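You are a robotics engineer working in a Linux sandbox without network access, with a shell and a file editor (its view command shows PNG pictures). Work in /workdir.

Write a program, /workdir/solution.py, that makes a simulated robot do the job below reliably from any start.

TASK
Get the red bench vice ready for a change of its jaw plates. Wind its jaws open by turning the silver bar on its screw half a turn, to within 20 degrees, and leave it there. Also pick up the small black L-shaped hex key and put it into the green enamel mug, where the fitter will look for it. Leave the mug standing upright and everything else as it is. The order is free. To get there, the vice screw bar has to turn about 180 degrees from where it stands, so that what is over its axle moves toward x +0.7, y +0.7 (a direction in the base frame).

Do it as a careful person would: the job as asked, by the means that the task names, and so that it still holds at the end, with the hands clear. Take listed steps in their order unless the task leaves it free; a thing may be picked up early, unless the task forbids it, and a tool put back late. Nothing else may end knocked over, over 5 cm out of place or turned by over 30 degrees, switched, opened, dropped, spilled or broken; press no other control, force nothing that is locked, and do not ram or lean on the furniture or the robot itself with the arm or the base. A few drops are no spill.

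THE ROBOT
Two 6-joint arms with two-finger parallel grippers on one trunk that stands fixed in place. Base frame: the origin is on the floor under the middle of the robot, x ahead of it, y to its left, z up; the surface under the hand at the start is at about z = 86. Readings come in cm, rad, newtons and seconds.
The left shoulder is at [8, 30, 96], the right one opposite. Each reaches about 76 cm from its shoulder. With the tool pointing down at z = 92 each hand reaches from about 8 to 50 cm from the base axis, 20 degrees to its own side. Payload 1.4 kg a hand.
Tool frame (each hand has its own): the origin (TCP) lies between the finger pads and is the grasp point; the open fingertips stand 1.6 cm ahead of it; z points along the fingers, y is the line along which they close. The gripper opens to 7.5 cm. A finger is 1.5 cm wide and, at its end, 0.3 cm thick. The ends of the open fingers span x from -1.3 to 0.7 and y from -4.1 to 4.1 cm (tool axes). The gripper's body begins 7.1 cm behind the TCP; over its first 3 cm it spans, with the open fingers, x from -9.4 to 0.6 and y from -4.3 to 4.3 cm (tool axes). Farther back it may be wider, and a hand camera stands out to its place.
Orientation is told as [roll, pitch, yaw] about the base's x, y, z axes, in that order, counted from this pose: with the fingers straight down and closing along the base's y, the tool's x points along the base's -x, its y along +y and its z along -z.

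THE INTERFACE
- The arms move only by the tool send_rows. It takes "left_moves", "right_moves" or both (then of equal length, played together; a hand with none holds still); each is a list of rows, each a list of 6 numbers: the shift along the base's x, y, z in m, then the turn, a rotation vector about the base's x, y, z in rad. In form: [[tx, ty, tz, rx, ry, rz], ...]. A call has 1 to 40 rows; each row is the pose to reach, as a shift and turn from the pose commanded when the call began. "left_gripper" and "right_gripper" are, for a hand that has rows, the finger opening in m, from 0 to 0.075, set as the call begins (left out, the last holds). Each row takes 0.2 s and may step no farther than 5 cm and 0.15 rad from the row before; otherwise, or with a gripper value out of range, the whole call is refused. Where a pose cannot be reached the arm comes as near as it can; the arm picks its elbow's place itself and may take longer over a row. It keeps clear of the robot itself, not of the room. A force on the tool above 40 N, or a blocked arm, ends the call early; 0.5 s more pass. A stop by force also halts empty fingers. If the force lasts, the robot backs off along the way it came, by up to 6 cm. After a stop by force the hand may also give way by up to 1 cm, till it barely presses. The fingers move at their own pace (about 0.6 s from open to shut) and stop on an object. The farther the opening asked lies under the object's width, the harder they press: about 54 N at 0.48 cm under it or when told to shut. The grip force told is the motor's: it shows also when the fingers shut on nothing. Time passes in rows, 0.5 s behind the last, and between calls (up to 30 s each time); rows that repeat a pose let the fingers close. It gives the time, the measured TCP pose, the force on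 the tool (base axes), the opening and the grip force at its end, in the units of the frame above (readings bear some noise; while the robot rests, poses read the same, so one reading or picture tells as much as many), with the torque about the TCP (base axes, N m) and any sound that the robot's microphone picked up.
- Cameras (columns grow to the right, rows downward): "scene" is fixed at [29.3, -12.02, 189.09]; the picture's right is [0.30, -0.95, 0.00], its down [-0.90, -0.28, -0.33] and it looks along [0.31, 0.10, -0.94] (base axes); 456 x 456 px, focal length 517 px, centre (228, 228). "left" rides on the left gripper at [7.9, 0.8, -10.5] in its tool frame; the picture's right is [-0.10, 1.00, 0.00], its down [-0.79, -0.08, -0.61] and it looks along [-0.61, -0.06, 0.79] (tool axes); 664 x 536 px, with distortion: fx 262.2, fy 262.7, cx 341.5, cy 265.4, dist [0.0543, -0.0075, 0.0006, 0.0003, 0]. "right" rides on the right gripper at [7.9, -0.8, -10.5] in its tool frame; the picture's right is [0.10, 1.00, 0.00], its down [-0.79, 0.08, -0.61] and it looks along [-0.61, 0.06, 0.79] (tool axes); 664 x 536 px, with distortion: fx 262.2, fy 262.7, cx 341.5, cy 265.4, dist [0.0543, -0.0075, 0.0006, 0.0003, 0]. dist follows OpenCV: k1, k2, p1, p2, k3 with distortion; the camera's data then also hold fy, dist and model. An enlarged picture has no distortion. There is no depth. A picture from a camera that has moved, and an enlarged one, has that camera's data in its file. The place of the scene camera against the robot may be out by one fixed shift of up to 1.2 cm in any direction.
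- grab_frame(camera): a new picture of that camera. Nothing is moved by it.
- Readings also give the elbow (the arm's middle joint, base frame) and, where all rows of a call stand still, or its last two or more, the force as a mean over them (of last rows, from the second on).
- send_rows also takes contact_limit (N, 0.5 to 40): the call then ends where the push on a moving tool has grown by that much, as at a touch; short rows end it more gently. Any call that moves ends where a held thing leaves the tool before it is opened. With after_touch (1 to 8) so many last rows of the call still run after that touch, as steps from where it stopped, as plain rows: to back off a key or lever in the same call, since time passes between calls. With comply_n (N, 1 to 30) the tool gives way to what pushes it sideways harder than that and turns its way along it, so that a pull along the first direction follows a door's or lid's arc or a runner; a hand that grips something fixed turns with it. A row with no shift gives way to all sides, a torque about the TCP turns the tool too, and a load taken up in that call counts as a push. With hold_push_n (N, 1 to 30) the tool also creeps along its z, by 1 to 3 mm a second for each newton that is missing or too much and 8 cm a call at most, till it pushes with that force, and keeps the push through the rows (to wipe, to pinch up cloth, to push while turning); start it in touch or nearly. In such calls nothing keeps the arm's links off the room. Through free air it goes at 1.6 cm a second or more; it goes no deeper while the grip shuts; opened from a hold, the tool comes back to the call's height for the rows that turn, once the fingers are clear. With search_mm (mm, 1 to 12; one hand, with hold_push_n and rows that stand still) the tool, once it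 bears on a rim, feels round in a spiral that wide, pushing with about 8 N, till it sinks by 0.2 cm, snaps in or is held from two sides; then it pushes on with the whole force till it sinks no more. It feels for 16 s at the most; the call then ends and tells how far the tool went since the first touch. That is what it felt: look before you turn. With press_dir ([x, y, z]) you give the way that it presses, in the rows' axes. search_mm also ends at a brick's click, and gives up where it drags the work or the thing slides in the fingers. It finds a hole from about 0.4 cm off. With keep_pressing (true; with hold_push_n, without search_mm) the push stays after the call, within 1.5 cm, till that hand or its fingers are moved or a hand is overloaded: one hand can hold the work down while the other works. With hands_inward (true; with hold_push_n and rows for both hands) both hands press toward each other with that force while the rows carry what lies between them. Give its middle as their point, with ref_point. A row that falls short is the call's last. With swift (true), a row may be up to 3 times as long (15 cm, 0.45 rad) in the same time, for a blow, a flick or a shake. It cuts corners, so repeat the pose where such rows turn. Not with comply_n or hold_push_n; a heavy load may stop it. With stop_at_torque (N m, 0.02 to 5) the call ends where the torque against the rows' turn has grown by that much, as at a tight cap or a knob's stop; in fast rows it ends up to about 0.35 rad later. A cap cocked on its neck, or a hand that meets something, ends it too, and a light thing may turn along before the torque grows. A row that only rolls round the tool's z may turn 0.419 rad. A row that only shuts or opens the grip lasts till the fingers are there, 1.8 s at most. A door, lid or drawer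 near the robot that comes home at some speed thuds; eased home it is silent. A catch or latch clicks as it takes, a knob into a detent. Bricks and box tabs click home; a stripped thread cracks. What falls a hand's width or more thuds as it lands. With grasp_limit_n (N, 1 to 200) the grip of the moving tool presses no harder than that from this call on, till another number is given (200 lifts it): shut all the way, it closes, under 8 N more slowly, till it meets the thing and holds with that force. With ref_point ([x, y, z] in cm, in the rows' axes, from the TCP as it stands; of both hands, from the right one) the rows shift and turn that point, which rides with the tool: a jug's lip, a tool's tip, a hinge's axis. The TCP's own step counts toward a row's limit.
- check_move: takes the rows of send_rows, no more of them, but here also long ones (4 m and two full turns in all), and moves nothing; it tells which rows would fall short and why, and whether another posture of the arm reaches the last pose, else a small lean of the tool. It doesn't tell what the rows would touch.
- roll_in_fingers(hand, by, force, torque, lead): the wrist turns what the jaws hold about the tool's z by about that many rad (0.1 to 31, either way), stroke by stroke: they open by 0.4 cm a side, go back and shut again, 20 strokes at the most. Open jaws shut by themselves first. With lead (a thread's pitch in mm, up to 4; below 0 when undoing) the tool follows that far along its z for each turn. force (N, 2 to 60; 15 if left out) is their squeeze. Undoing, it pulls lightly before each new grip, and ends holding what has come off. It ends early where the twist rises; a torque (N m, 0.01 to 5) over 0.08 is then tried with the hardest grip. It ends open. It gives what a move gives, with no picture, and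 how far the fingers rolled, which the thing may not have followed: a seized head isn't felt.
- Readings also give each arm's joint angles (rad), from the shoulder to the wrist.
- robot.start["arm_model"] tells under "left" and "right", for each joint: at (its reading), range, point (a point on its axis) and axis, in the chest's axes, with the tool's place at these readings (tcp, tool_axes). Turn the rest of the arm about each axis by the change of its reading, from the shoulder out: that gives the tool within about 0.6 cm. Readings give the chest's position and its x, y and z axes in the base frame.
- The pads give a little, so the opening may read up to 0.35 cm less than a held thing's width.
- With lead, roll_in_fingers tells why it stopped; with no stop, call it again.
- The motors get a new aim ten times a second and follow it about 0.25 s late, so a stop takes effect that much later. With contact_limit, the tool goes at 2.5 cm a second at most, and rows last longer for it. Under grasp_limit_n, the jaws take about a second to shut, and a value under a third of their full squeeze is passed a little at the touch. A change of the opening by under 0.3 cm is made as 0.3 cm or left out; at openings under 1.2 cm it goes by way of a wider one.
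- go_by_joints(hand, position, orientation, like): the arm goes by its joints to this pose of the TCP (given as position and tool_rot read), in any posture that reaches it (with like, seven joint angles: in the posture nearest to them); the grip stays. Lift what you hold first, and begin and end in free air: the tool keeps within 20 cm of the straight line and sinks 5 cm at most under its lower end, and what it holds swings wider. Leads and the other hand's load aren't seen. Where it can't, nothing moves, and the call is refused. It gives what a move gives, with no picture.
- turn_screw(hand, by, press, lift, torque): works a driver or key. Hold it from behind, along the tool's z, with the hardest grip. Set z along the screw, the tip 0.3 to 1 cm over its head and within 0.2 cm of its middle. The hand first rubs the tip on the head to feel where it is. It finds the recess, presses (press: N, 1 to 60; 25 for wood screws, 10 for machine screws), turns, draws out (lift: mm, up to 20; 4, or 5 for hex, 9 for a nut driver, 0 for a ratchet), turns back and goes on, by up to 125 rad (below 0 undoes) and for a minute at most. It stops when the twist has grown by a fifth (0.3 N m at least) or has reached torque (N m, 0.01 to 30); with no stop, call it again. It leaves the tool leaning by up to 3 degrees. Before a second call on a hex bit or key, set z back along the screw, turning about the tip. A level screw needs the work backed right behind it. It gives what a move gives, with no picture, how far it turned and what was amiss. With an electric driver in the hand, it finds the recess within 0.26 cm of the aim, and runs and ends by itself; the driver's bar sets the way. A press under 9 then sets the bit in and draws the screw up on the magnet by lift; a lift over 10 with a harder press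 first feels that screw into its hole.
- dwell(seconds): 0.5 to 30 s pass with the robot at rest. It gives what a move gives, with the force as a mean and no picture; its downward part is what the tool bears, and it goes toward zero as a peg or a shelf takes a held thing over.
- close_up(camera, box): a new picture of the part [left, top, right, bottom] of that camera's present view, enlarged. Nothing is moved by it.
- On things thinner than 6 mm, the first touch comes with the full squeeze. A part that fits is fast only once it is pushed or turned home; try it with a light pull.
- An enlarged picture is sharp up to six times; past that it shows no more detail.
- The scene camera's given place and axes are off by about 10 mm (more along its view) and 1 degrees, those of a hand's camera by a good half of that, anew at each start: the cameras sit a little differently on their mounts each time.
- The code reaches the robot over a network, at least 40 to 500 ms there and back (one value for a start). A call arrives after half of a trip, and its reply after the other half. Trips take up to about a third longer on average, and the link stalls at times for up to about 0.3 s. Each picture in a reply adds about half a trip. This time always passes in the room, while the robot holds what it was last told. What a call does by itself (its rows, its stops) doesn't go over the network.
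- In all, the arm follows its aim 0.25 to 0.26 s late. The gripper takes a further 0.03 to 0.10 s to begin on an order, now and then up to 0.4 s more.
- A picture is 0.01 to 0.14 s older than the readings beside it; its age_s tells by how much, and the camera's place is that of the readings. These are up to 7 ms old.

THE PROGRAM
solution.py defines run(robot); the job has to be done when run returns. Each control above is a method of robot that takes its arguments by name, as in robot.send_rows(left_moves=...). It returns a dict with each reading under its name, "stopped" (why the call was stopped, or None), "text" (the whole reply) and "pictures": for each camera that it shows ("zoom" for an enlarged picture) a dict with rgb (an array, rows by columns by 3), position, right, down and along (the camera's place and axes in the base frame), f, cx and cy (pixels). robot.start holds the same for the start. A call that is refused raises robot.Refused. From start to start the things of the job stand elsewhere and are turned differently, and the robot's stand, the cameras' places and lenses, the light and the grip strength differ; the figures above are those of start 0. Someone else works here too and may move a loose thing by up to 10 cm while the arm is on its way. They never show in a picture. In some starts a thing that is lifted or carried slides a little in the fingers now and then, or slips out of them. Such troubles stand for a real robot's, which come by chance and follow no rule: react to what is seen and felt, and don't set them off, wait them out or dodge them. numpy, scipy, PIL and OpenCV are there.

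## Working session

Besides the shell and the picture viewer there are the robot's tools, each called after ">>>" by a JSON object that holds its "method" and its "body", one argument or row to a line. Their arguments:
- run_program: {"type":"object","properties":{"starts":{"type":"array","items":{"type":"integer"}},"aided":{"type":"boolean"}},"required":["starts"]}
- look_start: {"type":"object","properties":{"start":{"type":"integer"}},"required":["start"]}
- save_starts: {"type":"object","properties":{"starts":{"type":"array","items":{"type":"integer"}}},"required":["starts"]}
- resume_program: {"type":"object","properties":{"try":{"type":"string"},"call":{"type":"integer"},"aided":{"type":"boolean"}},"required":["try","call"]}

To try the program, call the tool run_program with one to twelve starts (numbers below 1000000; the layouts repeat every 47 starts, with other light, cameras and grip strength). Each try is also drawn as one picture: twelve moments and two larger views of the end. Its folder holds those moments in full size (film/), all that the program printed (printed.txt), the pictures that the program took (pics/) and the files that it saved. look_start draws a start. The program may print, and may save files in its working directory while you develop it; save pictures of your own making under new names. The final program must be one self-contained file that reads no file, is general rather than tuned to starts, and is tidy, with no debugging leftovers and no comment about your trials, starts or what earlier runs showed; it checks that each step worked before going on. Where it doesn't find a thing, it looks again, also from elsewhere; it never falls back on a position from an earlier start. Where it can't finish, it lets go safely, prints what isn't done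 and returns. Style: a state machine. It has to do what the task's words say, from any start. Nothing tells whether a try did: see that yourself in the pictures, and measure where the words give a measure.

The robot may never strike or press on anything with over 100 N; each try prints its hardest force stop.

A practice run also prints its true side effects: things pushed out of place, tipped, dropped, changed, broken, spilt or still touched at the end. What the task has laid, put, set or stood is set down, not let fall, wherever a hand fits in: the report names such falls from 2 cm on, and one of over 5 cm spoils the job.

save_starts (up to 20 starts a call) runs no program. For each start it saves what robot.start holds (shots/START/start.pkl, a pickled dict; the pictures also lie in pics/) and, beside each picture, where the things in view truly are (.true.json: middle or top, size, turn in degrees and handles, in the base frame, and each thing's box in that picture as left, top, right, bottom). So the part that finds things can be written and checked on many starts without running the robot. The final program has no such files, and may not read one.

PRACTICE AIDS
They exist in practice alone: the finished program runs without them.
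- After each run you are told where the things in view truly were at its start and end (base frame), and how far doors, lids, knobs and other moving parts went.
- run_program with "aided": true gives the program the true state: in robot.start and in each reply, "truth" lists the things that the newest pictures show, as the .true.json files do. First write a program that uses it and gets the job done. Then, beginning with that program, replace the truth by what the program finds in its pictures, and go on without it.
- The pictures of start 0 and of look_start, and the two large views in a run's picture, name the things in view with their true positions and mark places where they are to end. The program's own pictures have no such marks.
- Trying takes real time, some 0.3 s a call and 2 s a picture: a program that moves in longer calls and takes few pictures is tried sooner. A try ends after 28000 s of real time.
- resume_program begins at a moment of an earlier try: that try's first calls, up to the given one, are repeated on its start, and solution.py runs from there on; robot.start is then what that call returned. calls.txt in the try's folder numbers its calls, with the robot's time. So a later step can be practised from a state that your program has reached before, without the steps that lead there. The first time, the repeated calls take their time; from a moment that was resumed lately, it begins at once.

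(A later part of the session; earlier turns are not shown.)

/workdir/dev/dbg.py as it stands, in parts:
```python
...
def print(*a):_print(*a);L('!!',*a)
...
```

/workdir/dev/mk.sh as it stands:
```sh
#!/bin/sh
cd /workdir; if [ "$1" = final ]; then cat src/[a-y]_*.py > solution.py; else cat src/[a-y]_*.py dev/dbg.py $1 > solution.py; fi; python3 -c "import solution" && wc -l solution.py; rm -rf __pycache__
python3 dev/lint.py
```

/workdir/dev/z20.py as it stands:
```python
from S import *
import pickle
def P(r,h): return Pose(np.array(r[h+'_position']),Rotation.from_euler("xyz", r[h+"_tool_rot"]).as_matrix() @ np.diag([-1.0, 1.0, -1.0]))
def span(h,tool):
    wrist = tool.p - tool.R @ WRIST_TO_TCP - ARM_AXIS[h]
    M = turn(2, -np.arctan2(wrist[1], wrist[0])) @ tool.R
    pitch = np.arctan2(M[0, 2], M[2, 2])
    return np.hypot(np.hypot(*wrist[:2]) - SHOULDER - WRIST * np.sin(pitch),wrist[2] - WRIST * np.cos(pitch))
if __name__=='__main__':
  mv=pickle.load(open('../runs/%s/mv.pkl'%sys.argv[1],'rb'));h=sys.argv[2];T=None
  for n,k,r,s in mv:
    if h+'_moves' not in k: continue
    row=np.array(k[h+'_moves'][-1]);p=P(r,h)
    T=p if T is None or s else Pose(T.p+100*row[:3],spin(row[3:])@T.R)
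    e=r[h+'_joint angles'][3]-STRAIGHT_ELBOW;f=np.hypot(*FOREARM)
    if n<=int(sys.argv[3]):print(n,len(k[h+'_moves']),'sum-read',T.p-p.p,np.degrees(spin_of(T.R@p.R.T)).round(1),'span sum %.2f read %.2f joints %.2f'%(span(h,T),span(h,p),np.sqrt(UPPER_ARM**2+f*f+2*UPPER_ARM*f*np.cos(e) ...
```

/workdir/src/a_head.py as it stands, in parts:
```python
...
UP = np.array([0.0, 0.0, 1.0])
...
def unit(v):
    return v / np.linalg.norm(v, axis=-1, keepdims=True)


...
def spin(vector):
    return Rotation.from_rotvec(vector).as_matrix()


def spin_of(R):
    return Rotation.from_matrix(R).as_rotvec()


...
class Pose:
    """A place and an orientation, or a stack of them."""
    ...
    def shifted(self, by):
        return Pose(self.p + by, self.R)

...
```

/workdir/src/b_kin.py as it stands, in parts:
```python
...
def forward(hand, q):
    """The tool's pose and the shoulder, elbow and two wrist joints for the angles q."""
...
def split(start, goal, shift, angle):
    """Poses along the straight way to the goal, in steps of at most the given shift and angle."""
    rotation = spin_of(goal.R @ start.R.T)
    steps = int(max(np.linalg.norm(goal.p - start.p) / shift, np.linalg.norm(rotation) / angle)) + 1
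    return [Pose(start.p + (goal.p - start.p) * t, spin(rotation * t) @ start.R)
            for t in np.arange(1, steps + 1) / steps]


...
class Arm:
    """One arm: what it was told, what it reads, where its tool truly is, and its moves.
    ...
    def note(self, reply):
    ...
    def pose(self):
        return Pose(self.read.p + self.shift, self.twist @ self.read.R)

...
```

```bash
cd /workdir && cat src/j_job.py
```

```text
# ------------------------------------------------------------------ the job

BAR_AIM, BAR_CLOSE_ENOUGH, BAR_TOLERANCE = rad(180), rad(7), rad(19)
# The pushes only go one way, so a stroke first stops short of the aim, and is taken up again after a look.
BAR_HELD_BACK, BAR_LAST_PUSH = rad(20), rad(40)
KEY_TRIES, BAR_TRIES = 12, 5
MOST_DRAGS, MOST_HAND_OVERS, MOST_MISSES, MOST_STROKES, MOST_VISITS = 6, 12, 2, 9, 16


class State(Enum):
    PREPARE = auto()
    SURVEY = auto()
    APPROACH_KEY = auto()
    DRAG_KEY = auto()
    GRASP_KEY = auto()
    CARRY_KEY = auto()
    OFFER_KEY = auto()
    TAKE_KEY = auto()
    INSERT_KEY = auto()
    WATCH_BAR = auto()
    AIM_AT_BAR = auto()
    PUSH_BAR = auto()
    RECOVER = auto()
    FINISH = auto()
    DONE = auto()


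class Job:
    """The state machine. Each state is a method that checks its work and returns the next state."""

    def __init__(self, robot):
        self.robot = robot
        self.arms = {hand: Arm(robot, hand) for hand in HANDS}
        self.cameras = Cameras(robot, self.arms)
        self.world = World()
        self.registered = False     # whether a hand's camera has tied the scene camera to the arms
        self.arm = None             # the arm at work
        self.plan = None            # how that arm grasps or drags the key
        self.held = None            # the key in its tool's frame, while it is carried
        self.misses = 0             # how often in a row the other hand failed to take the key
        self.put_in = False         # whether the key was last let go of in the mug
        self.stroke = None          # the push on the bar that is at hand
        self.bar_start = None       # the bar's angle as it was first seen
        self.bar_angle = 0.0        # its angle as it was last seen
        self.bar_pushed = 0.0       # how far the fingers have gone round with it since
        self.visits = Counter()     # how often each state was entered since the last trouble
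        self.repeats = 0            # how often in a row the present state has led back to itself
        self.key_done = self.bar_done = False
        self.key_tries = self.bar_tries = self.drags = self.hand_overs = self.strokes = 0

    def run(self):
        state = State.PREPARE
        while state is not State.DONE:
            state, last = self.step(state), state
            self.repeats = self.repeats + 1 if state is last else 0

    def step(self, state):
        self.visits[state] += 1
        try:
            if self.visits[state] > MOST_VISITS:
                raise Trouble("the work goes round in circles")
            return getattr(self, state.name.lower())()
        except (Trouble, self.robot.Refused) as trouble:
            print("%s: %s" % (state.name, trouble))
            self.visits.clear()
            if self.key_open:
                self.key_tries += 1
            else:
                self.bar_tries += 1
            return State.RECOVER

    @property
    def key_open(self):
        return not self.key_done and self.key_tries < KEY_TRIES

    @property
    def bar_rest(self):
        return BAR_AIM if self.bar_start is None else self.bar_start + BAR_AIM - self.bar_angle

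    def unsettled(self, moved, limit):
        """Whether a look has moved things so far that another is due; the limit widens from look to look."""
        return moved > limit + 0.4 * self.repeats

    # ---- moving

    def load(self, arm):
        return self.held.apply(KEY_POINTS) if self.held is not None and arm is self.arm else None

    def other(self, arm):
        return self.arms[other_hand(arm.hand)]

    def go(self, arm, q, opening=None):
        """Takes the arm to a posture, round the things and the other arm."""
        other = self.other(arm)
        centres, radii = arm_balls(other.hand, other.q, other.opening)
        if self.load(other) is not None:
            centres, radii = np.vstack([centres, other.read.apply(self.load(other))]), np.r_[radii, np.zeros(len(KEY_POINTS))]
        world = replace(self.world, other_arm=(centres + other.shift - arm.shift, radii))
        if np.abs(q - arm.q).max() > 0.03:
            width = max(arm.opening, opening or 0.0)
            arm.sweep(plan_transfer(world, arm.hand, arm.q, q, width, self.load(arm), 4.0 if self.registered else 7.0), opening)
        elif opening is not None:
            arm.grip(opening)

    def park(self, arm, outward=0.0):
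        self.go(arm, parked(arm.hand, outward))

    def park_both(self, outward=0.0):
        for arm in sorted(self.arms.values(), key=lambda arm: (arm.folded, arm is self.arm)):
            self.park(arm, outward)

    def travel(self, arm, pose, opening=None):
        """Takes the tool to a pose; the other arm makes way."""
        q, other = arm.joints_for(pose), self.other(arm)
        way = arm_balls(arm.hand, np.linspace(arm.q, q, 5), arm.opening)
        for outward in (0.0, 0.4, 0.8):
            if room_between(way, arm_balls(other.hand, parked(other.hand, outward), 0.0)).min() > 9:
                break
        if outward > abs(other.q[0]) + 0.1 or not other.folded:
            self.park(other, outward)
        self.go(arm, q, opening)

    def work_with(self, hand):
        self.arm = self.arms[hand]
        return self.arm

    # ---- looking with a hand

    def sight(self, arm, target, least=0.38):
        """Fits the target to the hand's picture and learns from that where the tool truly is."""
        name, read = arm.sighted
        far = min(np.linalg.norm(arm.read.p - read.p) / 25 + angle_between(arm.read, read) / 0.7, 1.0)
        far = far if name == target.name else 1.0
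        shift = 0.3 + 0.7 * far if self.registered else 2.0
        prior = Prior(target.pose, Pose(arm.pose.p, np.eye(3)), np.r_[[shift] * 3, [rad(1.2 + 2.3 * far)] * 3], target.play)
        view = self.cameras.from_hand(arm)
        middle = (target.points.min(0) + target.points.max(0)) / 2
        half = np.linalg.norm(target.points - middle, axis=1).max() * (1.6 if target.shapes[0] is VICE else 1.15)
        density = min(view.focal[0] / np.linalg.norm(middle - view.pose.p) / 1.8, 9.0)
        fit = locate(view, target.shapes, prior, middle, half, density, 3.2 * shift)
        if fit.quality[0] < least:
            raise Trouble("the %s is not where it was seen before" % target.name)
        correction = target.pose @ fit.pose.inverse() if fit.score > 0.35 else ORIGIN
        arm.correct(correction @ arm.pose)
        arm.sighted = (target.name, arm.read)
        return replace(view, pose=correction @ view.pose)

    def sight_again(self, arm, target):
        """Sights the target if it is in view, unless the camera is too low to make it out."""
        rise = unit(arm.pose.apply(CAMERA_PLACE[None])[0] - target.points.mean(0))[2]
        if self.cameras.shows(arm, target.points) > target.least_share and rise > target.least_rise:
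            self.sight(arm, target, 0.2)

    def close_in(self, arm, target, plan):
        """Brings the fingers most of the way to the plan's pose, steering by the target."""
        arm.way_out = plan.tool.shifted(plan.away)
        for part in (0.6, 0.25):
            self.sight_again(arm, target)
            arm.slide(plan.tool.shifted(part * plan.away), 0.7)
        self.sight_again(arm, target)

    def adjust_disc(self, view):
        """Corrects the disc's place against the key's, from a hand's picture."""
        if self.world.disc is not None:
            disc = Pose(self.world.disc, np.eye(3))
            density = min(view.focal[0] / np.linalg.norm(disc.p - view.pose.p) / 1.8, 9.0)
            fit = locate(view, [DISC_TOP], Prior(disc, disc, np.r_[0.4, 0.4, 0.03, rad([1, 1, 1])]), disc.p, 4, density, 0.8, 1)
            self.world.disc = fit.pose.p if fit.score > 0.6 else disc.p

    def look_at(self, arm, target, goal, opening=None):
        """Sights the target from near the goal and moves the map to suit; returns the view and how far it moved.

        The very first look is taken from farther off, so it counts as a long move.
        """
        width = arm.opening if opening is None else opening
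        camera = self.cameras.in_tool(arm.hand, width)
        margin = 2.0 if self.registered else 5.5
        pose = plan_view(self.world, target.screen, camera, arm.hand, goal, target.points, width, margin, self.load(arm))
        self.travel(arm, pose, opening)
        view = self.sight(arm, target)
        by = -arm.shift * (1, 1, 0)
        arm.shift += by
        self.world.shift(by)
        self.cameras.scene_shift += by
        moved, self.registered = np.linalg.norm(by) if self.registered else np.inf, True
        return replace(view, pose=view.pose.shifted(by)), moved

    # ---- looking over the bench

    def lookouts(self):
        """Ways to get pictures of the bench, the easiest first; each takes a point and a half width."""
        if self.held is not None:
            self.park(self.other(self.arm))
            yield self.cameras.from_above
        for outward in (0.0, 0.6):
            self.park_both(outward)
            yield self.cameras.from_above
        for (reach, inward), arm in product(((30, 0.5), (40, 0.7), (40, 0.1), (30, 1.1)), self.arms.values()):
            heading = turn(2, -inward if arm.hand == "left" else inward)
            pose = Pose(ARM_AXIS[arm.hand], heading) @ Pose(np.array([reach + 14.0, 0.0, 17.0]), turn(1, rad(125)))
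            self.travel(arm, pose)
            view = self.cameras.from_hand(arm)
            yield lambda point=None, half=None: view
            self.park(arm)

    def map_bench(self, look):
        """Finds the vice, the mug and, unless the key is held, what else stands there; False unless both are found."""
        world, view = self.world, look()
        if world.vice is None:
            fit = find_vice(view)
            if fit is None:
                return False
            close = look(fit.pose.p + 8 * fit.pose.R[:, 0], 17)
            world.vice = scan(close, [VICE, BAR, HUB], [fit.pose], 12, 6, 1.0, 1)[0].pose
        fit = find_mug(bench_top(view, world, mug=False))
        if fit is None:
            return False
        close = look(fit.pose.p + 5 * UP, 11)
        world.mug = scan(close, [MUG_BODY, MUG_RIM], [fit.pose], 7, 8, 1.0, 1)[0].pose.p
        world.handle = find_handle(close, world.mug)
        if self.held is None:
            view = bench_top(view, world)
            fit = find_disc(view, world)
            world.disc = None if fit is None else fit.pose.p
            world.clutter = find_clutter(view, world)
        return True

    def map_key(self, look, least):
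        """Searches the bench for the key, from the disc outward, or round the mug once it was let go of there."""
        world, fits = self.world, []
        spots = [(spot, 19) for spot in world.vice.apply(np.stack(grid([18, 42], [-19, 5, -43], [-BAR_HEIGHT]), -1))]
        if world.disc is not None:
            spots = [(world.disc, 10), (world.disc, 20)] + spots
            disc = best_of(scan(look(world.disc, 10), [DISC], [Pose(world.disc, np.eye(3))], 4, 9, 0.8, 1), 0.5)
            world.disc = world.disc if disc is None else disc.pose.p
        for spot, half in [(world.mug, 21)] if self.put_in else spots:
            fit = find_key(bench_top(look(spot, half), world), world, spot, half - 5)
            if fit is not None and fit.score > 0.33 and half > 10:
                middle = fit.pose.p + fit.pose.R @ KEY_MIDDLE
                fit = find_key(bench_top(look(middle, 9), world), world, middle, 2)
            fits += [fit] if fit is not None else []
            if best_of(fits, 0.68) is not None:
                break
        fit = best_of(fits, least)
        world.key = fit and fit.pose
        return fit is not None

    # ---- the key in the hand

    def check_hold(self):
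        if self.arm.opening < 0.15:
            self.held = None
            raise Trouble("the key is not in the fingers")

    def measure_hold(self, view=None, afield=False):
        """Sees how the key lies in the fingers, by their own camera or in a given view; returns how far its ends moved."""
        arm, before = self.arm, self.held.apply(KEY_POINTS)
        if view is None:
            view = replace(self.cameras.in_tool(arm.hand, arm.opening), rgb=self.cameras.picture(arm))
        else:
            view = without_gripper(replace(view, pose=arm.pose.inverse() @ view.pose), arm.opening)
        self.check_hold()
        fit = find_held_key(view, self.held, afield)
        self.held = self.held if fit is None else fit.pose
        return np.linalg.norm(self.held.apply(KEY_POINTS) - before, axis=1).max()

    def placing(self):
        """How the key goes into the mug, or None if it had better be passed to the other hand."""
        placing = plan_placing(self.world, self.arm.hand, self.held)
        if placing is None or placing.cost < 1.5 * HAND_OVER_COST or self.hand_overs >= MOST_HAND_OVERS:
            return placing
        return placing if placing.cost < plan_hand_over(self.world, self.arm.hand, self.held)[2] else None

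    def lay_down(self):
        """Lays the key on the bench."""
        arm = self.arm
        goal = plan_laying(self.world, arm.hand, self.held)
        self.travel(arm, goal.shifted(4 * UP))
        arm.way_out = goal.shifted(4 * UP)
        arm.slide(goal, 0.7)
        arm.grip(GRIP_OPENING)
        self.held = None

    # ---- the states

    def prepare(self):
        for arm in self.arms.values():
            arm.slide(arm.pose.shifted(UP * max(99 - arm.pose.p[2], 0)), 3.0)
            for heading in (0.0, -0.4, 0.4):
                self.go(arm, LOOKING_AHEAD + np.eye(6)[0] * heading, 7.5)
                if self.cameras.calibrate(arm):
                    break
            self.park(arm)
        return State.SURVEY

    def survey(self):
        for look in self.lookouts():
            if not self.map_bench(look):
                continue
            if self.held is not None:
                return State.CARRY_KEY
            signs = int(self.put_in) + (key_in_mug(look(self.world.mug + 5 * UP, 11), self.world.mug) > 0.55)
            if signs < 2 and self.map_key(look, 0.62 if signs else 0.52):
                return State.APPROACH_KEY
            if signs:
                self.key_done = True
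                return State.WATCH_BAR
        self.key_tries += KEY_TRIES // 2
        raise Trouble("the vice, the mug or the key is nowhere to be seen")

    def approach_key(self):
        may_drag = self.drags < MOST_DRAGS
        plan = plan_for_key(self.world, HANDS, may_drag)
        if plan is None:
            self.key_tries += 3
            raise Trouble("the key is out of reach")
        arm = self.work_with(plan.hand)
        view, moved = self.look_at(arm, key_target(self.world), plan.tool.shifted(plan.away), plan.opening)
        self.adjust_disc(view)
        self.plan = plan_for_key(self.world, HANDS if self.repeats < 2 else [arm.hand], may_drag)
        if self.unsettled(moved, 1.3) or self.plan is None or self.plan.hand != arm.hand:
            return State.APPROACH_KEY
        self.travel(arm, self.plan.tool.shifted(self.plan.away), self.plan.opening)
        return State.DRAG_KEY if isinstance(self.plan, Drag) else State.GRASP_KEY

    def drag_key(self):
        arm, path = self.arm, self.plan.path
        self.drags += 1
        self.close_in(arm, key_target(self.world), self.plan)
        arm.touch_down(path[0])
        try:
            arm.follow([path[i].shifted(-1.8 * UP) for i in range(len(path.p))], pressing=True)
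        finally:
            arm.way_out = arm.pose.shifted(self.plan.away)
        arm.back_out()
        return State.SURVEY

    def grasp_key(self):
        arm, grasp = self.arm, self.plan
        self.close_in(arm, key_target(self.world), grasp)
        if grasp.bite < 0.5:
            arm.touch_down(grasp.tool)
        else:
            arm.reach(grasp.tool, 0.3, 0.5)
        arm.grip(0.0)
        self.held, self.put_in, self.misses = grasp.held, False, 0
        self.check_hold()
        arm.slide(grasp.tool.shifted(2.5 * UP), 0.8)
        arm.way_out = arm.way_out.shifted(1.5 * UP)
        arm.back_out()
        self.measure_hold()
        return State.CARRY_KEY

    def carry_key(self):
        placing = self.placing()
        if placing is None:
            return State.OFFER_KEY
        _, moved = self.look_at(self.arm, mug_target(self.world), placing.above)
        return State.CARRY_KEY if self.unsettled(max(moved, self.measure_hold()), 2.0) else State.INSERT_KEY

    def offer_key(self):
        giver = self.arm
        offer, self.plan, _ = plan_hand_over(self.world, giver.hand, self.held, self.hand_overs)
        if offer is None or self.misses >= MOST_MISSES or self.hand_overs >= MOST_HAND_OVERS:
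            self.key_tries += 2 if self.hand_overs < MOST_HAND_OVERS else KEY_TRIES
            self.lay_down()
            raise Trouble("the key does not get to the mug from this hold")
        self.travel(giver, offer)
        return State.CARRY_KEY if self.measure_hold() > 1.0 else State.TAKE_KEY

    def take_key(self):
        giver, taker, grasp = self.arm, self.other(self.arm), self.plan
        self.hand_overs += 1
        try:
            self.go(taker, taker.joints_for(giver.pose @ grasp.tool.shifted(grasp.away)), grasp.opening)
            target = giver_target(giver, self.held)
            view = self.sight(taker, replace(target, shapes=target.shapes[:1]) if self.misses else target)
            if self.measure_hold(view, self.misses > 0) > 2.0:
                return State.CARRY_KEY
            grasp = replace(grasp, tool=giver.pose @ self.held @ grasp.held.inverse(), away=giver.pose.R @ grasp.away)
            self.close_in(taker, giver_target(giver, self.held), grasp)
            taker.reach(grasp.tool, 0.3, 0.5)
            taker.grip(0.0)
            if not 0.15 < taker.opening < 0.8:
                raise Trouble("the other hand missed the key")
        except Trouble as trouble:
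            print("TAKE_KEY: %s" % trouble)
            self.misses += 1
            taker.grip(grasp.opening)
            taker.back_out()
            self.check_hold()
            return State.CARRY_KEY
        self.arm, self.held, self.misses = taker, grasp.held, 0
        giver.grip(GRIP_OPENING)
        giver.slide(giver.pose.shifted(-GIVER_RETREAT * giver.pose.R[:, 2]), 0.7)
        taker.back_out()
        self.park(giver)
        self.measure_hold()
        return State.CARRY_KEY

    def insert_key(self):
        arm, placing = self.arm, self.placing()
        if placing is None:
            return State.OFFER_KEY
        self.travel(arm, placing.above)
        arm.way_out = placing.above
        self.sight_again(arm, mug_target(self.world))
        arm.reach(placing.above, 0.3)
        if self.unsettled(self.measure_hold(), 1.0):
            return State.INSERT_KEY
        arm.reach(placing.tool, 0.6, 1.0)
        self.check_hold()
        arm.grip(RELEASE_OPENING)
        self.held, self.put_in = None, True
        arm.back_out()
        return State.SURVEY

    def watch_bar(self):
        seen, believed = self.bar_angle, self.bar_angle + self.bar_pushed
        if self.bar_rest - self.bar_pushed > BAR_LAST_PUSH:
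            self.stroke = plan_stroke(self.world, believed, self.bar_rest - self.bar_pushed, self.stroke)
        arm, stroke = self.work_with(self.stroke.hand), self.stroke
        view, moved = self.look_at(arm, vice_target(self.world), stroke.outside(self.world.vice), 0.0)
        self.bar_angle, self.bar_pushed = find_bar(view, self.world.vice, (seen + believed) / 2), 0.0
        if self.bar_start is None:
            self.bar_start = self.bar_angle
        self.bar_done = abs(self.bar_rest) < BAR_TOLERANCE
        if self.bar_rest < BAR_CLOSE_ENOUGH or self.strokes >= MOST_STROKES:
            return State.FINISH
        followed = stroke.trim is not None and abs(wrap(stroke.first - self.bar_angle, np.pi)) < BAR_HELD_BACK
        if followed and self.bar_rest < BAR_LAST_PUSH:
            self.stroke = replace(stroke, last=stroke.first + self.bar_rest)
            return State.PUSH_BAR
        self.stroke = plan_stroke(self.world, self.bar_angle, self.bar_rest, stroke)
        return State.WATCH_BAR if self.unsettled(max(moved, 3.3 * self.stroke.unlike(stroke)), 2.0) else State.AIM_AT_BAR

    def aim_at_bar(self):
        arm, stroke, vice = self.arm, self.stroke, self.world.vice
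        self.sight(arm, bar_target(self.world, self.bar_angle), 0.2)
        self.travel(arm, stroke.outside(vice), 0.0)
        self.sight_again(arm, bar_target(self.world, self.bar_angle))
        last = min(stroke.last, stroke.first + max(self.bar_rest - BAR_HELD_BACK, self.bar_rest / 3))
        self.stroke = replace(stroke, last=last, trim=Pose(arm.shift - vice.p, arm.twist))
        return State.PUSH_BAR

    def push_bar(self):
        arm, stroke, vice = self.arm, self.stroke, self.world.vice
        self.strokes += 1
        arm.shift, arm.twist = vice.p + stroke.trim.p, stroke.trim.R
        outside = stroke.outside(vice)
        self.travel(arm, outside)
        arm.reach(outside, 0.3)
        angles = np.arange(stroke.first - rad(20), stroke.last + rad(45), rad(1))
        arc = pushing_poses(vice, stroke.R, angles)
        arm.way_out, self.bar_done = outside, False
        arm.reach(pushing_poses(vice, stroke.R, stroke.first, PUSH_GAP), 0.3)
        aim, depth = stroke.first, PUSH_DEPTH
        try:
            for _ in range(8):
                rest = stroke.last - angles[np.linalg.norm(arc.p - arm.pose.p, axis=1).argmin()]
                if rest < rad(2) or np.linalg.norm(arm.force) > 32:
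                    break
                depth -= 0.7 * (arm.force @ vice.R[:, 0] < -14)
                way = np.linspace(aim, min(aim + min(rest, rad(40)), angles[-1]), int(min(rest, rad(40)) / rad(6)) + 2)
                poses, aim = pushing_poses(vice, stroke.R, way, 0.0, depth), way[-1]
                arm.follow([poses[i] for i in range(len(way))], pressing=True)
        finally:
            reached = angles[np.linalg.norm(arc.p - arm.pose.p, axis=1).argmin()]
            self.bar_pushed = max(reached - stroke.first, 0.0)
            self.stroke = replace(stroke, first=reached)
            arm.way_out = self.stroke.outside(vice)
        arm.slide(pushing_poses(vice, stroke.R, reached, 1.0, depth))
        arm.back_out()
        return State.WATCH_BAR

    def recover(self):
        for arm in self.arms.values():
            try:
                arm.back_out()
            finally:
                arm.way_out = None
        if self.held is not None:
            self.check_hold()
        if self.key_open:
            return State.SURVEY
        if self.bar_tries >= BAR_TRIES or self.world.vice is None:
            return State.FINISH
        if self.held is not None:
            self.lay_down()
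            return State.RECOVER
        return State.WATCH_BAR

    def finish(self):
        try:
            self.park_both()
        except (Trouble, self.robot.Refused) as trouble:
            print("The arms are not parked: %s." % trouble)
        if not self.key_done:
            print("Not done: the hex key is not in the mug.")
        if not self.bar_done:
            print("Not done: the bar is not seen at half a turn.")
        if self.key_done and self.bar_done:
            print("Done: the key is in the mug and the bar has turned %.0f degrees." % np.degrees(self.bar_angle - self.bar_start))
        return State.DONE


def run(robot):
    Job(robot).run()
```

```bash
cd /workdir && cat src/c_world.py src/i_cameras.py
```

```text
# ------------------------------------------------------------------ the things

BENCH_Z = 86.0
# The vice's frame: origin in the middle of the bar, x along the screw into the bench, z up.
BAR_HEIGHT, BAR_HALF, BAR_RADIUS, HUB_RADIUS = 4.6, 8.3, 0.5, 1.45
BENCH_EDGE, BENCH_ENDS = 6.1, (-55.0, 18.0)
VICE_BOXES = [((5.0, -7.2, 3.5), (10.3, 7.2, 7.4)), ((3.4, -4.0, -4.6), (11.4, 4.0, 7.4)),
              ((2.4, -4.0, -4.6), (11.4, 4.0, 5.0)), ((1.6, -4.0, -4.6), (19.3, 4.0, 2.7)),
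              ((6.6, -8.6, -4.6), (19.3, 8.6, -2.6))]
MUG_OUTER, MUG_INNER, MUG_HEIGHT, MUG_FLOOR, MUG_HANDLE = 4.35, 4.0, 8.0, 0.4, 7.5
DISC_RADIUS, DISC_HEIGHT = 2.8, 1.4
# The key's frame: origin in its corner, the long leg along -x, the short leg along +y.
KEY_LONG, KEY_SHORT, KEY_RADIUS, KEY_BEND = 9.2, 3.35, 0.27, 0.8
KEY_MIDDLE = np.array([-KEY_LONG / 2, 0.0, 0.0])
ROBOT_PLATE = ((-12.0, -38.0, 0.0), (13.0, 38.0, 92.5))


def box_distance(points, low, high):
    low, high = np.array(low), np.array(high)
    d = np.abs(points - (low + high) / 2) - (high - low) / 2
    return np.linalg.norm(np.maximum(d, 0), axis=-1) + np.minimum(d.max(-1), 0)


def post_distance(points, centre, radius, top, inner=None):
    """Distance to an upright cylinder, or to a tube if its inner radius is given."""
    r = np.linalg.norm(points[..., :2] - centre[:2], axis=-1)
    side = r - radius if inner is None else np.maximum(r - radius, inner - r)
    above = points[..., 2] - top
    return np.hypot(np.maximum(side, 0), np.maximum(above, 0)) + np.minimum(np.maximum(side, above), 0)


@dataclass
class World:
    """Where the things are believed to be."""
    vice: Pose = None
    mug: np.ndarray = None                        # the middle of its foot
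    handle: float = None                          # the direction of the mug's handle
    disc: np.ndarray = None                       # the middle of the top of the disc under the key
    key: Pose = None
    clutter: list = field(default_factory=list)   # the poses and half sizes of boxes round other things
    other_arm: tuple = None

    def shift(self, by):
        self.vice, self.key = (pose and pose.shifted(by) for pose in (self.vice, self.key))
        self.mug, self.disc = (None if point is None else point + by for point in (self.mug, self.disc))
        self.clutter = [(pose.shifted(by), half) for pose, half in self.clutter]

    def inside_bench(self, points):
        """How far the points are from the bench's front edge and ends, below 0 if they are not over it."""
        depth, along, _ = np.moveaxis(self.vice.local(points), -1, 0)
        return np.minimum(depth - BENCH_EDGE, np.minimum(along - BENCH_ENDS[0], BENCH_ENDS[1] - along))

    def bench_distance(self, points):
        return box_distance(self.vice.local(points), (BENCH_EDGE, -200, -90), (90, 200, -BAR_HEIGHT))

    def disc_distance(self, points):
        if self.disc is None:
            return np.full(points.shape[:-1], np.inf)
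        return post_distance(points, self.disc, DISC_RADIUS, self.disc[2])

    def distance(self, points, bar=True, bench=True, disc=True):
        """Distance from the points to the nearest thing."""
        d = [box_distance(points, *ROBOT_PLATE)]
        if self.vice is None:
            d.append(points[..., 2] - BENCH_Z - BAR_HEIGHT - 7.4)
        else:
            local = self.vice.local(points)
            d += [box_distance(local, *box) for box in VICE_BOXES]
            if bar:
                d.append(np.hypot(np.maximum(np.abs(local[..., 0]) - 1.0, 0),
                                  np.maximum(np.hypot(local[..., 1], local[..., 2]) - BAR_HALF, 0)))
            if bench:
                d.append(self.bench_distance(points))
        if disc:
            d.append(self.disc_distance(points))
        if self.mug is not None:
            top = self.mug[2] + MUG_HEIGHT
            d.append(post_distance(points, self.mug, MUG_OUTER, top, MUG_INNER))
            if self.handle is None:
                d.append(post_distance(points, self.mug, MUG_HANDLE, top - 0.8, MUG_OUTER))
            else:
                d.append(post_distance(points, self.mug + turn(2, self.handle)[:, 0] * 6.0, 1.6, top - 0.8))
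        d += [box_distance(pose.local(points), -half, half) for pose, half in self.clutter]
        if self.other_arm is not None:
            d += [np.linalg.norm(points - c, axis=-1) - r - 2 for c, r in zip(*self.other_arm)]
        return np.min(d, axis=0)

    def clearance(self, hand, q, opening, fingers=True, load=None, **which):
        """The room about the arm, and about the points of a load, given in the tool's frame."""
        centres, radii = arm_balls(hand, q, opening, fingers)
        room = (self.distance(centres, **which) - radii).min(-1)
        if load is not None:
            room = np.minimum(room, self.distance(forward(hand, q)[0].apply(load), **which).min(-1) - KEY_RADIUS)
        return room


def plan_transfer(world, hand, start, goal, opening, load=None, margin=3.5):
    """A path of joint angles between two postures, arched up at the shoulder as far as needed."""
    t = np.linspace(0, 1, 41)[:, None]
    best, best_score = None, -np.inf
    for late in (0.0, 0.2):
        blend = np.clip((t - late) / (1 - 2 * late), 0, 1)
        arch = np.minimum(np.minimum(t, 1 - t) / (late or 0.3), 1)
        for lift in (0.0, 0.08, 0.16, 0.25, 0.35, 0.5, 0.7):
            qs = start + (goal - start) * blend
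            qs[:, 1:2] = np.maximum(qs[:, 1:2] - lift * arch, JOINT_LOW[1] + 0.3)
            room = world.clearance(hand, qs, opening, load=load)
            wanted = np.minimum(margin, np.minimum(room[0] + 15 * t[:, 0], room[-1] + 15 * (1 - t[:, 0])))
            score = min((room - wanted).min(), 0) - lift - late
            if score > best_score:
                best, best_score, tightest = qs, score, room.min() - min(room[0], max(room[-1], 0.0), 1.0)
    if tightest < -0.3:
        raise Trouble("no free way for the %s arm" % hand)
    return best


def plan_view(world, screen, camera, hand, goal, points, opening, margin, load=None):
    """The tool's pose nearest to the goal in which its camera sees the points from above, past what screens them.

    The camera is a view in the tool's frame.
    """
    out = unit((goal.p - ARM_AXIS[hand]) * (1, 1, 0))
    across = np.cross(UP, out)
    back, up, aside, angle, kind = grid([-4, 0, 2, 4, 7, 10, 14, 19], [0, 2, 4, 7, 10, 14, 19], [-8, -4, 0, 4, 8],
                                        rad(np.arange(-45, 46, 15)), [0, 1])
    shift = np.outer(-back, out) + np.outer(up, UP) + np.outer(aside, across)
    tool = Pose(goal.p + shift, spin(np.where(kind[:, None], across, goal.R[:, 1]) * angle[:, None]) @ goal.R)
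    q, slack = inverse(hand, tool)
    eye = (tool @ camera.pose).p
    hidden = 1 - camera.shows(camera.project(tool.inverse().apply(points))).mean(-1)
    rise = np.arcsin(unit(eye - points.mean(0))[:, 2])
    cost = np.linalg.norm(shift, axis=1) + 14 * np.abs(angle) + 60 * hidden + 50 * np.maximum(rad(28) - rise, 0)
    ok = np.flatnonzero(slack > 0.05)
    ok = ok[np.argsort(cost[ok])[:1200]]
    room = world.clearance(hand, q[ok], opening, load=load)
    cost = cost[ok] + 12 * np.maximum(margin - room, 0)
    if screen is not None:
        rays = points + (eye[ok, None] - points) * np.array([0.1, 0.2, 0.35, 0.5, 0.7])[:, None, None, None]
        cost += 60 * (screen.distance(rays, bar=False, bench=False, disc=False).min(0) < 0).mean(-1)
    if len(ok) == 0 or room[cost.argmin()] < margin / 2:
        raise Trouble("the %s hand has no place to look from" % hand)
    return tool[ok[cost.argmin()]]


# ------------------------------------------------------------------ the cameras


@dataclass
class Target:
    """Something by which a hand finds its place: its shapes in the frame of its pose, and points that span it."""
    name: str
    shapes: list
    pose: Pose
    points: np.ndarray
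    screen: World = None        # what may stand in the line of sight
    least_rise: float = -1.0    # how steeply, at the least, the camera has to look down on it
    least_share: float = 0.75   # how much of it, at the least, has to be in view
    play: float = 1e-3          # how far its later shapes may lie off their place by the first


def key_target(world):
    shapes, points = [KEY], world.key.apply(KEY_POINTS)
    if world.disc is not None and np.linalg.norm(points - world.disc, axis=1).min() < 8:
        shapes.append(DISC_TOP.placed(world.key.inverse() @ Pose(world.disc, np.eye(3))))
        points = np.vstack([points, ring(world.disc, UP, DISC_RADIUS, 6)])
    return Target("key", shapes, world.key, points, replace(world, clutter=[], other_arm=None), 0.12, play=0.3)


def giver_target(giver, held):
    fingers = replace(finger_shape(giver.opening), covers=[GRIPPER_BODY])
    points = np.vstack([held.apply(KEY_POINTS), [(0, 0, -4), (-5, 0, -4)]])
    return Target("other hand", [fingers, KEY.placed(held)], giver.pose, giver.pose.apply(points))


def mug_target(world):
    points = np.vstack([ring(world.mug + z * UP, UP, MUG_OUTER + 0.5, count) for z, count in ((MUG_HEIGHT, 12), (2, 4))])
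    return Target("mug", [MUG_RIM, MUG_BODY], Pose(world.mug, np.eye(3)), points)


def vice_target(world):
    points = np.vstack([ring((0, 0, 0), (1, 0, 0), 6.0, 10), [(0, 0, 0), (5, -7, 7), (5, 7, 7), (7, -8, -4), (7, 8, -4)]])
    return Target("vice", [VICE, HUB], world.vice, world.vice.apply(points))


def bar_target(world, angle):
    bar = BAR.placed(Pose(np.zeros(3), turn(0, -angle)))
    return replace(vice_target(world), name="vice with its bar", shapes=[VICE, HUB, bar], least_share=0.55)


def without_gripper(view, opening):
    """A view in a tool's frame, with that tool masked out."""
    return without(view, (finger_shape(opening, 0.12).solids + [GRIPPER_BODY], ORIGIN))


class Cameras:
    """Pictures as views, with the robot masked out and the cameras' places corrected."""

    def __init__(self, robot, arms):
        self.robot, self.arms = robot, arms
        self.scene = View.of(robot.start["pictures"]["scene"])
        self.scene_shift = np.zeros(3)
        self.mounts = {}
        for hand, arm in arms.items():
            view = View.of(robot.start["pictures"][hand])
            self.mounts[hand] = replace(view, pose=arm.read.inverse() @ view.pose)

    def from_above(self, point=None, half=None):
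        """The scene camera's whole picture, or an enlarged one of what lies within half cm of the point."""
        if point is None:
            view = View.of(self.robot.grab_frame(camera="scene")["pictures"]["scene"])
        else:
            point, size = point - self.scene_shift, self.scene.size
            half = int(np.clip(half * self.scene.focal[0] / self.scene.pose.local(point)[2], size.min() / 12, size.min() / 2))
            middle = np.clip(self.scene.project(point), half, size - half).astype(int)
            box = [*(middle - half).tolist(), *(middle + half).tolist()]
            view = View.of(self.robot.close_up(camera="scene", box=box)["pictures"]["zoom"])
        view.pose = view.pose.shifted(self.scene_shift)
        for arm in self.arms.values():
            for centre, radius in zip(*arm_balls(arm.hand, arm.q, arm.opening)):
                view.hide(ring(centre, centre - view.pose.p, radius + 1.5, 10))
        return view

    def in_tool(self, hand, opening):
        """A hand's camera in the tool's frame, with the gripper masked out."""
        return without_gripper(self.mounts[hand], opening)

    def picture(self, arm):
        arm.note(self.robot.dwell(seconds=0.5))
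        return np.asarray(self.robot.grab_frame(camera=arm.hand)["pictures"][arm.hand]["rgb"], np.float32)

    def from_hand(self, arm):
        rgb, view = self.picture(arm), self.in_tool(arm.hand, arm.opening)
        return replace(view, rgb=rgb, pose=arm.pose @ view.pose)

    def shows(self, arm, points):
        """The share of the points that the hand's camera has in view."""
        view = self.in_tool(arm.hand, arm.opening)
        return view.shows(view.project(arm.pose.local(points))).mean()

    def calibrate(self, arm):
        """Finds where the camera sits from the open fingers in its picture; False if they show poorly."""
        view = without(replace(self.mounts[arm.hand], rgb=self.picture(arm)), ([GRIPPER_BODY], ORIGIN))
        prior = Prior(ORIGIN, view.pose, np.r_[0.35, 0.35, 0.8, rad([0.5, 0.5, 0.5])])
        fit = locate(view, [finger_shape(arm.opening)], prior, -UP, 7.5, 11, 1.5, 30)
        if fit.quality[0] > 0.65:
            self.mounts[arm.hand].pose = fit.pose.inverse() @ view.pose
        return fit.quality[0] > 0.65
```

```bash
cd /workdir/dev && python3 z20.py 040_start145 right 70; cat ../runs/040_start145/printed.txt | head -30; cat exp41.py; cat S.py
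```

```text
8 5 sum-read [0. 0. 0.] [0. 0. 0.] span sum 45.13 read 45.13 joints 45.15 bend 1.01
9 13 sum-read [-0.3   0.03  0.73] [-0.  -1.4  0.2] span sum 42.12 read 42.21 joints 42.17 bend 1.23
10 4 sum-read [-0.43  0.02  0.71] [-0.1 -1.6  0.2] span sum 40.90 read 41.05 joints 41.03 bend 1.30
13 13 sum-read [-0.31  0.05  0.04] [ 0.2  0.4 -0.2] span sum 35.55 read 35.55 joints 35.53 bend 1.62
14 3 sum-read [-0.3   0.01  0.28] [ 0.1  0.3 -0.3] span sum 34.56 read 34.44 joints 34.43 bend 1.68
21 13 sum-read [-0.03  0.01  0.24] [0.2 0.3 0.5] span sum 45.70 read 45.51 joints 45.52 bend 0.98
22 8 sum-read [ 0.05 -0.06  0.11] [0.  0.4 0.5] span sum 49.89 read 49.72 joints 49.74 bend 0.54
25 3 sum-read [-0.08 -0.3   0.89] [ 0.8 -0.2  0.6] span sum 47.43 read 47.41 joints 47.43 bend 0.81
28 4 sum-read [-0.11 -0.11  0.1 ] [ 0.   0.7 -0.2] span sum 49.93 read 49.76 joints 49.78 bend 0.54
31 5 sum-read [-0.   -0.09 -0.01] [ 0.7  0.9 -0.1] span sum 50.21 read 50.03 joints 50.03 bend 0.50
34 4 sum-read [ 0.16 -0.22  1.12] [ 0.8 -0.3  0.2] span sum 49.01 read 48.89 joints 48.91 bend 0.65
37 4 sum-read [-0.06 -0.09  0.94] [1.1 0.1 0.3] span sum 48.43 read 48.43 joints 48.43 bend 0.71
38 4 sum-read [-0.07 -0.07  0.91] [1.2 0.1 0.3] span sum 48.43 read 48.44 joints 48.44 bend 0.71
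39 4 sum-read [-0.04  0.14  1.67] [ 1.3 -0.9 -0.2] span sum 49.29 read 49.11 joints 49.08 bend 0.63
40 4 sum-read [-0.03  0.1   0.7 ] [ 0.4  0.1 -0.3] span sum 50.50 read 50.12 joints 50.12 bend 0.48
43 17 sum-read [-0.11 -0.23  0.88] [ 0.8 -0.9 -0.1] span sum 51.17 read 51.31 joints 51.31 bend 0.22
44 9 sum-read [ 0.28 -0.25  1.27] [ 0.7 -1.9 -0.1] span sum 51.67 read 51.60 joints 51.61 bend 0.04
49 7 sum-read [-0.35 -0.62 -0.46] [ 0.3 -1.7 -1. ] span sum 50.35 read 51.25 joints 51.24 bend -0.24
51 2 sum-read [ 0.76 -0.13  2.51] [ 0.3 -1.2 -0.4] span sum 52.85 read 51.56 joints 51.55 bend -0.11
52 3 sum-read [ 0.81 -0.09  5.84] [ 0.4 -1.8 -0.3] span sum 54.00 read 51.55 joints 51.56 bend -0.10
53 3 sum-read [ 0.84 -0.06  8.81] [ 0.4 -2.1 -0.4] span sum 55.29 read 51.58 joints 51.60 bend -0.06
54 4 sum-read [ 0.26 -0.15  5.15] [ 0.2 -2.  -0.3] span sum 53.01 read 51.33 joints 51.33 bend -0.21
56 2 sum-read [ 1.55 -0.01 10.03] [ 0.4 -2.2 -0.4] span sum 56.55 read 51.60 joints 51.59 bend -0.07
57 3 sum-read [ 1.56 -0.07 12.93] [ 0.4 -2.1 -0.5] span sum 58.02 read 51.61 joints 51.59 bend -0.07
58 3 sum-read [ 1.75 -0.01 15.01] [ 0.3 -1.5 -0.6] span sum 59.60 read 51.60 joints 51.60 bend -0.06
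59 4 sum-read [ 1.3  -0.03 11.8 ] [ 0.4 -2.4 -0.4] span sum 57.04 read 51.33 joints 51.33 bend -0.21
61 2 sum-read [ 2.44  0.1  16.65] [ 0.4 -2.2 -0.4] span sum 60.96 read 51.65 joints 51.62 bend -0.03
62 3 sum-read [ 2.59  0.   19.2 ] [ 0.2 -2.  -0.6] span sum 62.69 read 51.63 joints 51.62 bend -0.02
63 3 sum-read [ 2.73  0.   21.14] [-0.1 -1.  -0.6] span sum 64.52 read 51.64 joints 51.62 bend 0.02
64 4 sum-read [ 1.98  0.26 18.8 ] [ 0.3 -1.9 -0.3] span sum 61.73 read 51.28 joints 51.27 bend -0.24
66 2 sum-read [ 3.23  0.18 23.25] [ 0.1 -2.  -0.7] span sum 65.59 read 51.63 joints 51.61 bend -0.05
67 3 sum-read [ 3.39  0.2  25.79] [ 0.  -1.8 -0.6] span sum 67.50 read 51.62 joints 51.62 bend -0.03
68 3 sum-read [ 3.41  0.17 28.68] [ 0.  -1.8 -0.6] span sum 69.49 read 51.64 joints 51.62 bend -0.03
69 4 sum-read [ 2.98  0.12 24.94] [ 0.1 -2.  -0.6] span sum 66.56 read 51.35 joints 51.33 bend -0.21
INSERT_KEY: the right elbow has locked
SURVEY: the right elbow has locked
SURVEY: the right elbow has locked
SURVEY: the right elbow has locked
SURVEY: the right elbow has locked
CARRY_KEY: the right elbow has locked
CARRY_KEY: the right elbow has locked
CARRY_KEY: the right elbow has locked
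CARRY_KEY: the right elbow has locked
CARRY_KEY: the right elbow has locked
CARRY_KEY: the right elbow has locked
CARRY_KEY: the right elbow has locked
RECOVER: the right elbow has locked
RECOVER: the right elbow has locked
RECOVER: the right elbow has locked
RECOVER: the right elbow has locked
RECOVER: the right elbow has locked
The arms are not parked: the right elbow has locked.
Not done: the hex key is not in the mug.
Not done: the bar is not seen at half a turn.
def run(robot):
    a=Arm(robot,'right');print('bend',a.bend)
    def raw(poses):
        rows=[[*((s.p-a.told.p)/100).tolist(),*spin_of(s.R@a.told.R.T).tolist()] for s in poses]
        r=robot.send_rows(right_moves=rows);a.note(r);a.told=a.read if 'out of reach' in r['text'] else poses[-1]
        print('  %d bend %.2f'%(len(rows),a.bend),np.array(r['right_joint angles']),a.read.p,r['text'][:260] if 'reach' in r['text'] else '')
    def about(point,axis,angle,pose): return Pose(point,spin(axis*angle))@pose.shifted(-point)
    for rep in range(3):
        _,(sh,_,wr,_)=forward('right',a.q);ax=unit(np.cross(UP,wr-sh))
        if rep==0: raw([about(sh,ax,-t,a.told) for t in (.05,.1,.15)])
        for _ in range(2):
            _,(sh,_,wr,_)=forward('right',a.q);out=unit(wr-sh)
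            raw([a.told.shifted(out*t) for t in (.4,.6,.6,.6)])
        _,(sh,_,wr,_)=forward('right',a.q);a.told=a.told
        over=(a.told.p-a.read.p)@out;print('over',over)
        raw([about(wr,ax,t,a.told).shifted(-out*d) for t,d in ((.14,0),(.28,over),(.42,over+.3),(.5,over+1.5),(.5,over+3))])
        if a.bend>.1:break
        _,(sh,_,wr,_)=forward('right',a.q)
        raw([about(wr,ax,-t,a.told) for t in np.arange(.1,.51,.1)])
import glob,sys
sys.path.insert(0,'/workdir/dev')
for f in sorted(glob.glob('/workdir/src/[a-y]_*.py'))+['/workdir/dev/aid.py']:
    exec(compile(open(f).read(),f,'exec'))
```

```bash
cd /workdir && cat dev/exp40.py | head -30; grep -l go_by_joints runs/*/calls.txt; for f in $(grep -l go_by_joints runs/*/calls.txt); do d=$(dirname $f); echo == $d; grep go_by $f | cut -c1-400; head -c 2500 $d/printed.txt; done; cat runs/041_start145/printed.txt | cut -c1-330
```

```text
_pfk=plan_for_key
def plan_for_key(world,hands,may):
    n=G['job'].drags
    if not lies_flat(world.key): return _pfk(world,hands,may)
    ALONG[:],BACK[:]=[([.9,1.1],[.8,1.1]),([0,.7],[-.2,.25]),([.9,1.1],[-.2,.3]),([.9,1.1],[.8,1.1])][min(n,3)]
    if n>=4: G['job'].key_tries=99;G['job'].bar_tries=99;return None
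    d=plan_drag(world,hands)
    if d is None: G['job'].drags+=1;print('none',n);return plan_for_key(world,hands,may)
    k=d.path[-1]@d.path[0].inverse()@world.key
    print(n,d.hand,'key',world.key.p,'%.0f'%np.degrees(world.key.yaw),'->',k.p,'%.0f'%np.degrees(k.yaw),'at',world.key.local(d.path.p[0]),'y.z %.2f'%d.path.R[0][2,1])
    return d
runs/027_start109/calls.txt
runs/028_start109/calls.txt
runs/029_start109/calls.txt
== runs/027_start109
77 164.5 s go_by_joints
78 165.6 s go_by_joints
-0.23317100786017309 [45.24 18.36 95.27] [1.14 1.25 0.46 0.48 1.22 0.01]
-0.1961710078601731 [45.35 17.95 93.56] [1.14 1.28 0.45 0.52 1.21 0.03] t: 164.5
left_position: [19.26, 43.8, 99.81]
left_tool_rot: [0.005, -0.06, 0.797]
left_force: [2.2, 1.8, 1.4]
left_torque: [0.04, -0.02, -0.05]
left_grip_width: 7.5
left_grasp_force: 0.0
left_joint an
Traceback (most recent call last):
  File "solution.py", line 2065, in run
    a.slide(a.pose.shifted(np.array([-6,0,0.])));_print(a.bend,a.read.p,a.q)
    ~~~~~~~^^^^^^^^^^^^^^^^^^^^^^^^^^^^^^^^^^^^^
  File "solution.py", line 291, in slide
    self.follow(split(self.pose, goal, step, 0.08), pressing)
    ~~~~~~~~~~~^^^^^^^^^^^^^^^^^^^^^^^^^^^^^^^^^^^^^^^^^^^^^^
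  File "solution.py", line 286, in follow
    self.send(poses + poses[-1:])
    ~~~~~~~~~^^^^^^^^^^^^^^^^^^^^
  File "solution.py", line 259, in send
    raise Trouble("the %s arm was stopped: %s" % (self.hand, reply["stopped"] or "its elbow locked"))
<run_path>.Trouble: the right arm was stopped: its elbow locked
== runs/028_start109
77 164.5 s go_by_joints
78 165.6 s go_by_joints
-0.23317100786017309 [45.24 18.36 95.27] [1.14 1.25 0.46 0.48 1.22 0.01]
-0.19817100786017308 [45.12 17.66 94.18] [1.14 1.28 0.43 0.57 1.22 0.05] , 2.786, 0.049]
right_elbow: [17.89, -4.29, 98.72]
chest position: [0.02, 0.01, 96.01]
chest axes: [[1.0, 0.0, 0.0], [0.0, 1.0, 0.0], [0.0, 0.0, 1.0]]
Traceback (most recent call last):
  File "solution.py", line 2068, in run
    a.slide(a.pose.shifted(np.array([-6,0,0.])));_print(a.bend,a.read.p,a.q)
    ~~~~~~~^^^^^^^^^^^^^^^^^^^^^^^^^^^^^^^^^^^^^
  File "solution.py", line 294, in slide
    self.follow(split(self.pose, goal, step, 0.08), pressing)
    ~~~~~~~~~~~^^^^^^^^^^^^^^^^^^^^^^^^^^^^^^^^^^^^^^^^^^^^^^
  File "solution.py", line 289, in follow
    self.send(poses + poses[-1:])
    ~~~~~~~~~^^^^^^^^^^^^^^^^^^^^
  File "solution.py", line 260, in send
    raise Trouble("the %s arm was stopped: %s" % (self.hand, reply["stopped"] or "its elbow locked"))
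<run_path>.Trouble: the right arm was stopped: its elbow locked
== runs/029_start109
77 164.4 s go_by_joints
78 165.6 s go_by_joints
79 166.7 s go_by_joints
-0.23317100786017309 [45.24 18.36 95.27] [1.14 1.25 0.46 0.48 1.22 0.01] [1.14 1.48 0.   0.01 0.71 2.79 0.01]
0.45 [44.76 17.3  96.  ] [1.14 1.14 0.   0.69 0.37 2.79 0.01] -> -0.1931710078601731 [45.14 17.31 94.28] [1.13 1.46 0.   0.05 0.8  2.79 0.07] 164.4 None []
0.55 [44.34 15.6  94.85] [1.13 1.09 0.   0.79 0.42 2.79 0.07] -> -0.20217100786017309 [44.41 15.94 93.48] [1.13 1.46 0.   0.04 0.94 2.79 0.17] 165.6 None []
0.7 [43.15 13.24 93.78] [1.13 1.01 0.   0.94 0.49 2.79 0.17] -> -0.20217100786017309 [43.31 13.96 92.39] [1.13 1.45 0.   0.04 1.13 2.79 0.32] 166.7 None []
bend -0.2431710078601731
  3 bend -0.24 [0.13 1.2  0.   0.   0.33 1.86 0.72] [ 77.15 -22.43 117.87] 
  4 bend -0.23 [0.13 1.2  0.   0.01 0.3  1.85 0.72] [ 77.31 -22.45 118.04] 
  4 bend -0.17 [0.13 1.19 0.   0.07 0.25 1.85 0.72] [ 77.97 -22.46 117.1 ] 
over 1.1164294753431945
  5 bend -0.21 [0.13 1.19 0.   0.03 0.82 1.85 0.72] [ 73.17 -23.2  105.94] 
  5 bend -0.21 [0.13 1.19 0.   0.03 0.4  1.87 0.73] [ 77.1  -22.75 115.59] 
  4 bend -0.21 [0.13 1.19 0.   0.03 0.4  1.87 0.73] [ 77.1  -22.75 115.57] 
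  4 bend -0.21 [0.13 1.19 0.   0.03 0.4  1.87 0.73] [ 77.1  -22.75 115.57] 
over 0.7074588672905103
  5 bend -0.21 [0.13 1.19 0.   0.03 0.83 1.86 0.73] [ 73.14 -23.28 105.88] 
  5 bend -0.21 [0.13 1.19 0.   0.03 0.47 1.88 0.74] [ 76.72 -22.84 113.78] 
  4 bend -0.21 [0.13 1.19 0.   0.03 0.47 1.88 0.74] [ 76.71 -22.83 113.8 ] 
  4 bend -0.21 [0.13 1.19 0.   0.03 0.47 1.88 0.74] [ 76.71 -22.83 113.8 ] 
over -0.182806224860342
  5 bend -0.21 [0.13 1.19 0.   0.03 0.79 1.87 0.74] [ 73.61 -23.26 106.64] 
  5 bend -0.04 [0.13 1.15 0.   0.2  0.38 1.87 0.74] [ 77.75 -22.64 110.96] t: 134.4
left_position: [25.28, 30.07, 100.12]
left_tool_rot: [0.003, -0.08, 0.002]
left_force: [0.1, 0.0, 0.6]
left_torque: [0.0, 0.01, -0.01]
left_grip_width: 7.5
left_grasp_force: 0.1
left_joint angles: [-0.002, -0.204, 0.0, 1.913, 1.354, 1.574, 0.0]
left_e
```

```bash
cd /workdir && cat > dev/exp42.py <<'E'
def run(robot):
    a=Arm(robot,'right');print('bend',a.bend)
    def raw(poses,**k):
        rows=[[*((s.p-a.told.p)/100).tolist(),*spin_of(s.R@a.told.R.T).tolist()] for s in poses]
        r=robot.send_rows(right_moves=rows,**k);a.note(r);oor='out of reach' in r['text'];a.told=a.read if oor else poses[-1]
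        print('  %d bend %.2f'%(len(rows),a.bend),np.array(r['right_joint angles'])[[1,3,4]],a.read.p,[l[:150] for l in r['text'].split('\n') if 'reach' in l],r['stopped'] or '')
        return oor
    def about(point,axis,angle,pose): return Pose(point,spin(axis*angle))@pose.shifted(-point)
    def geo():
        _,(sh,_,wr,_)=forward('right',a.q);return sh,wr,unit(np.cross(UP,wr-sh)),unit(wr-sh)
    sh,wr,ax,out=geo()
    raw([about(sh,ax,-t,a.told) for t in (.05,.1,.15)])
    for plan in ([(.14,0),(.28,.3),(.42,1.5),(.42,3)],[(.14,.5),(.28,2),(.28,3)],[(.14,0),(.28,2),(.28,3)],[(.14,1),(.14,3)]):
        print(plan)
        sh,wr,ax,out=geo()
        for i in range(6):
            if raw([a.told.shifted(out*t) for t in (1,1,1)]) or a.bend>-.05 and a.bend<.05:break
        sh,wr,ax,out=geo()
        raw([about(wr,ax,t,a.told).shifted(-out*d) for t,d in plan])
        print(' relock')
        sh,wr,ax,out=geo()
        raw([a.told.shifted(out*t) for t in (2,3.5,3.5,3.5)])
        sh,wr,ax,out=geo()
        raw([about(wr,ax,-t,a.told).shifted(-out*d/2) for t,d in plan])
E
dev/mk.sh dev/exp42.py
```

```text
2150 solution.py
long lines 29
```

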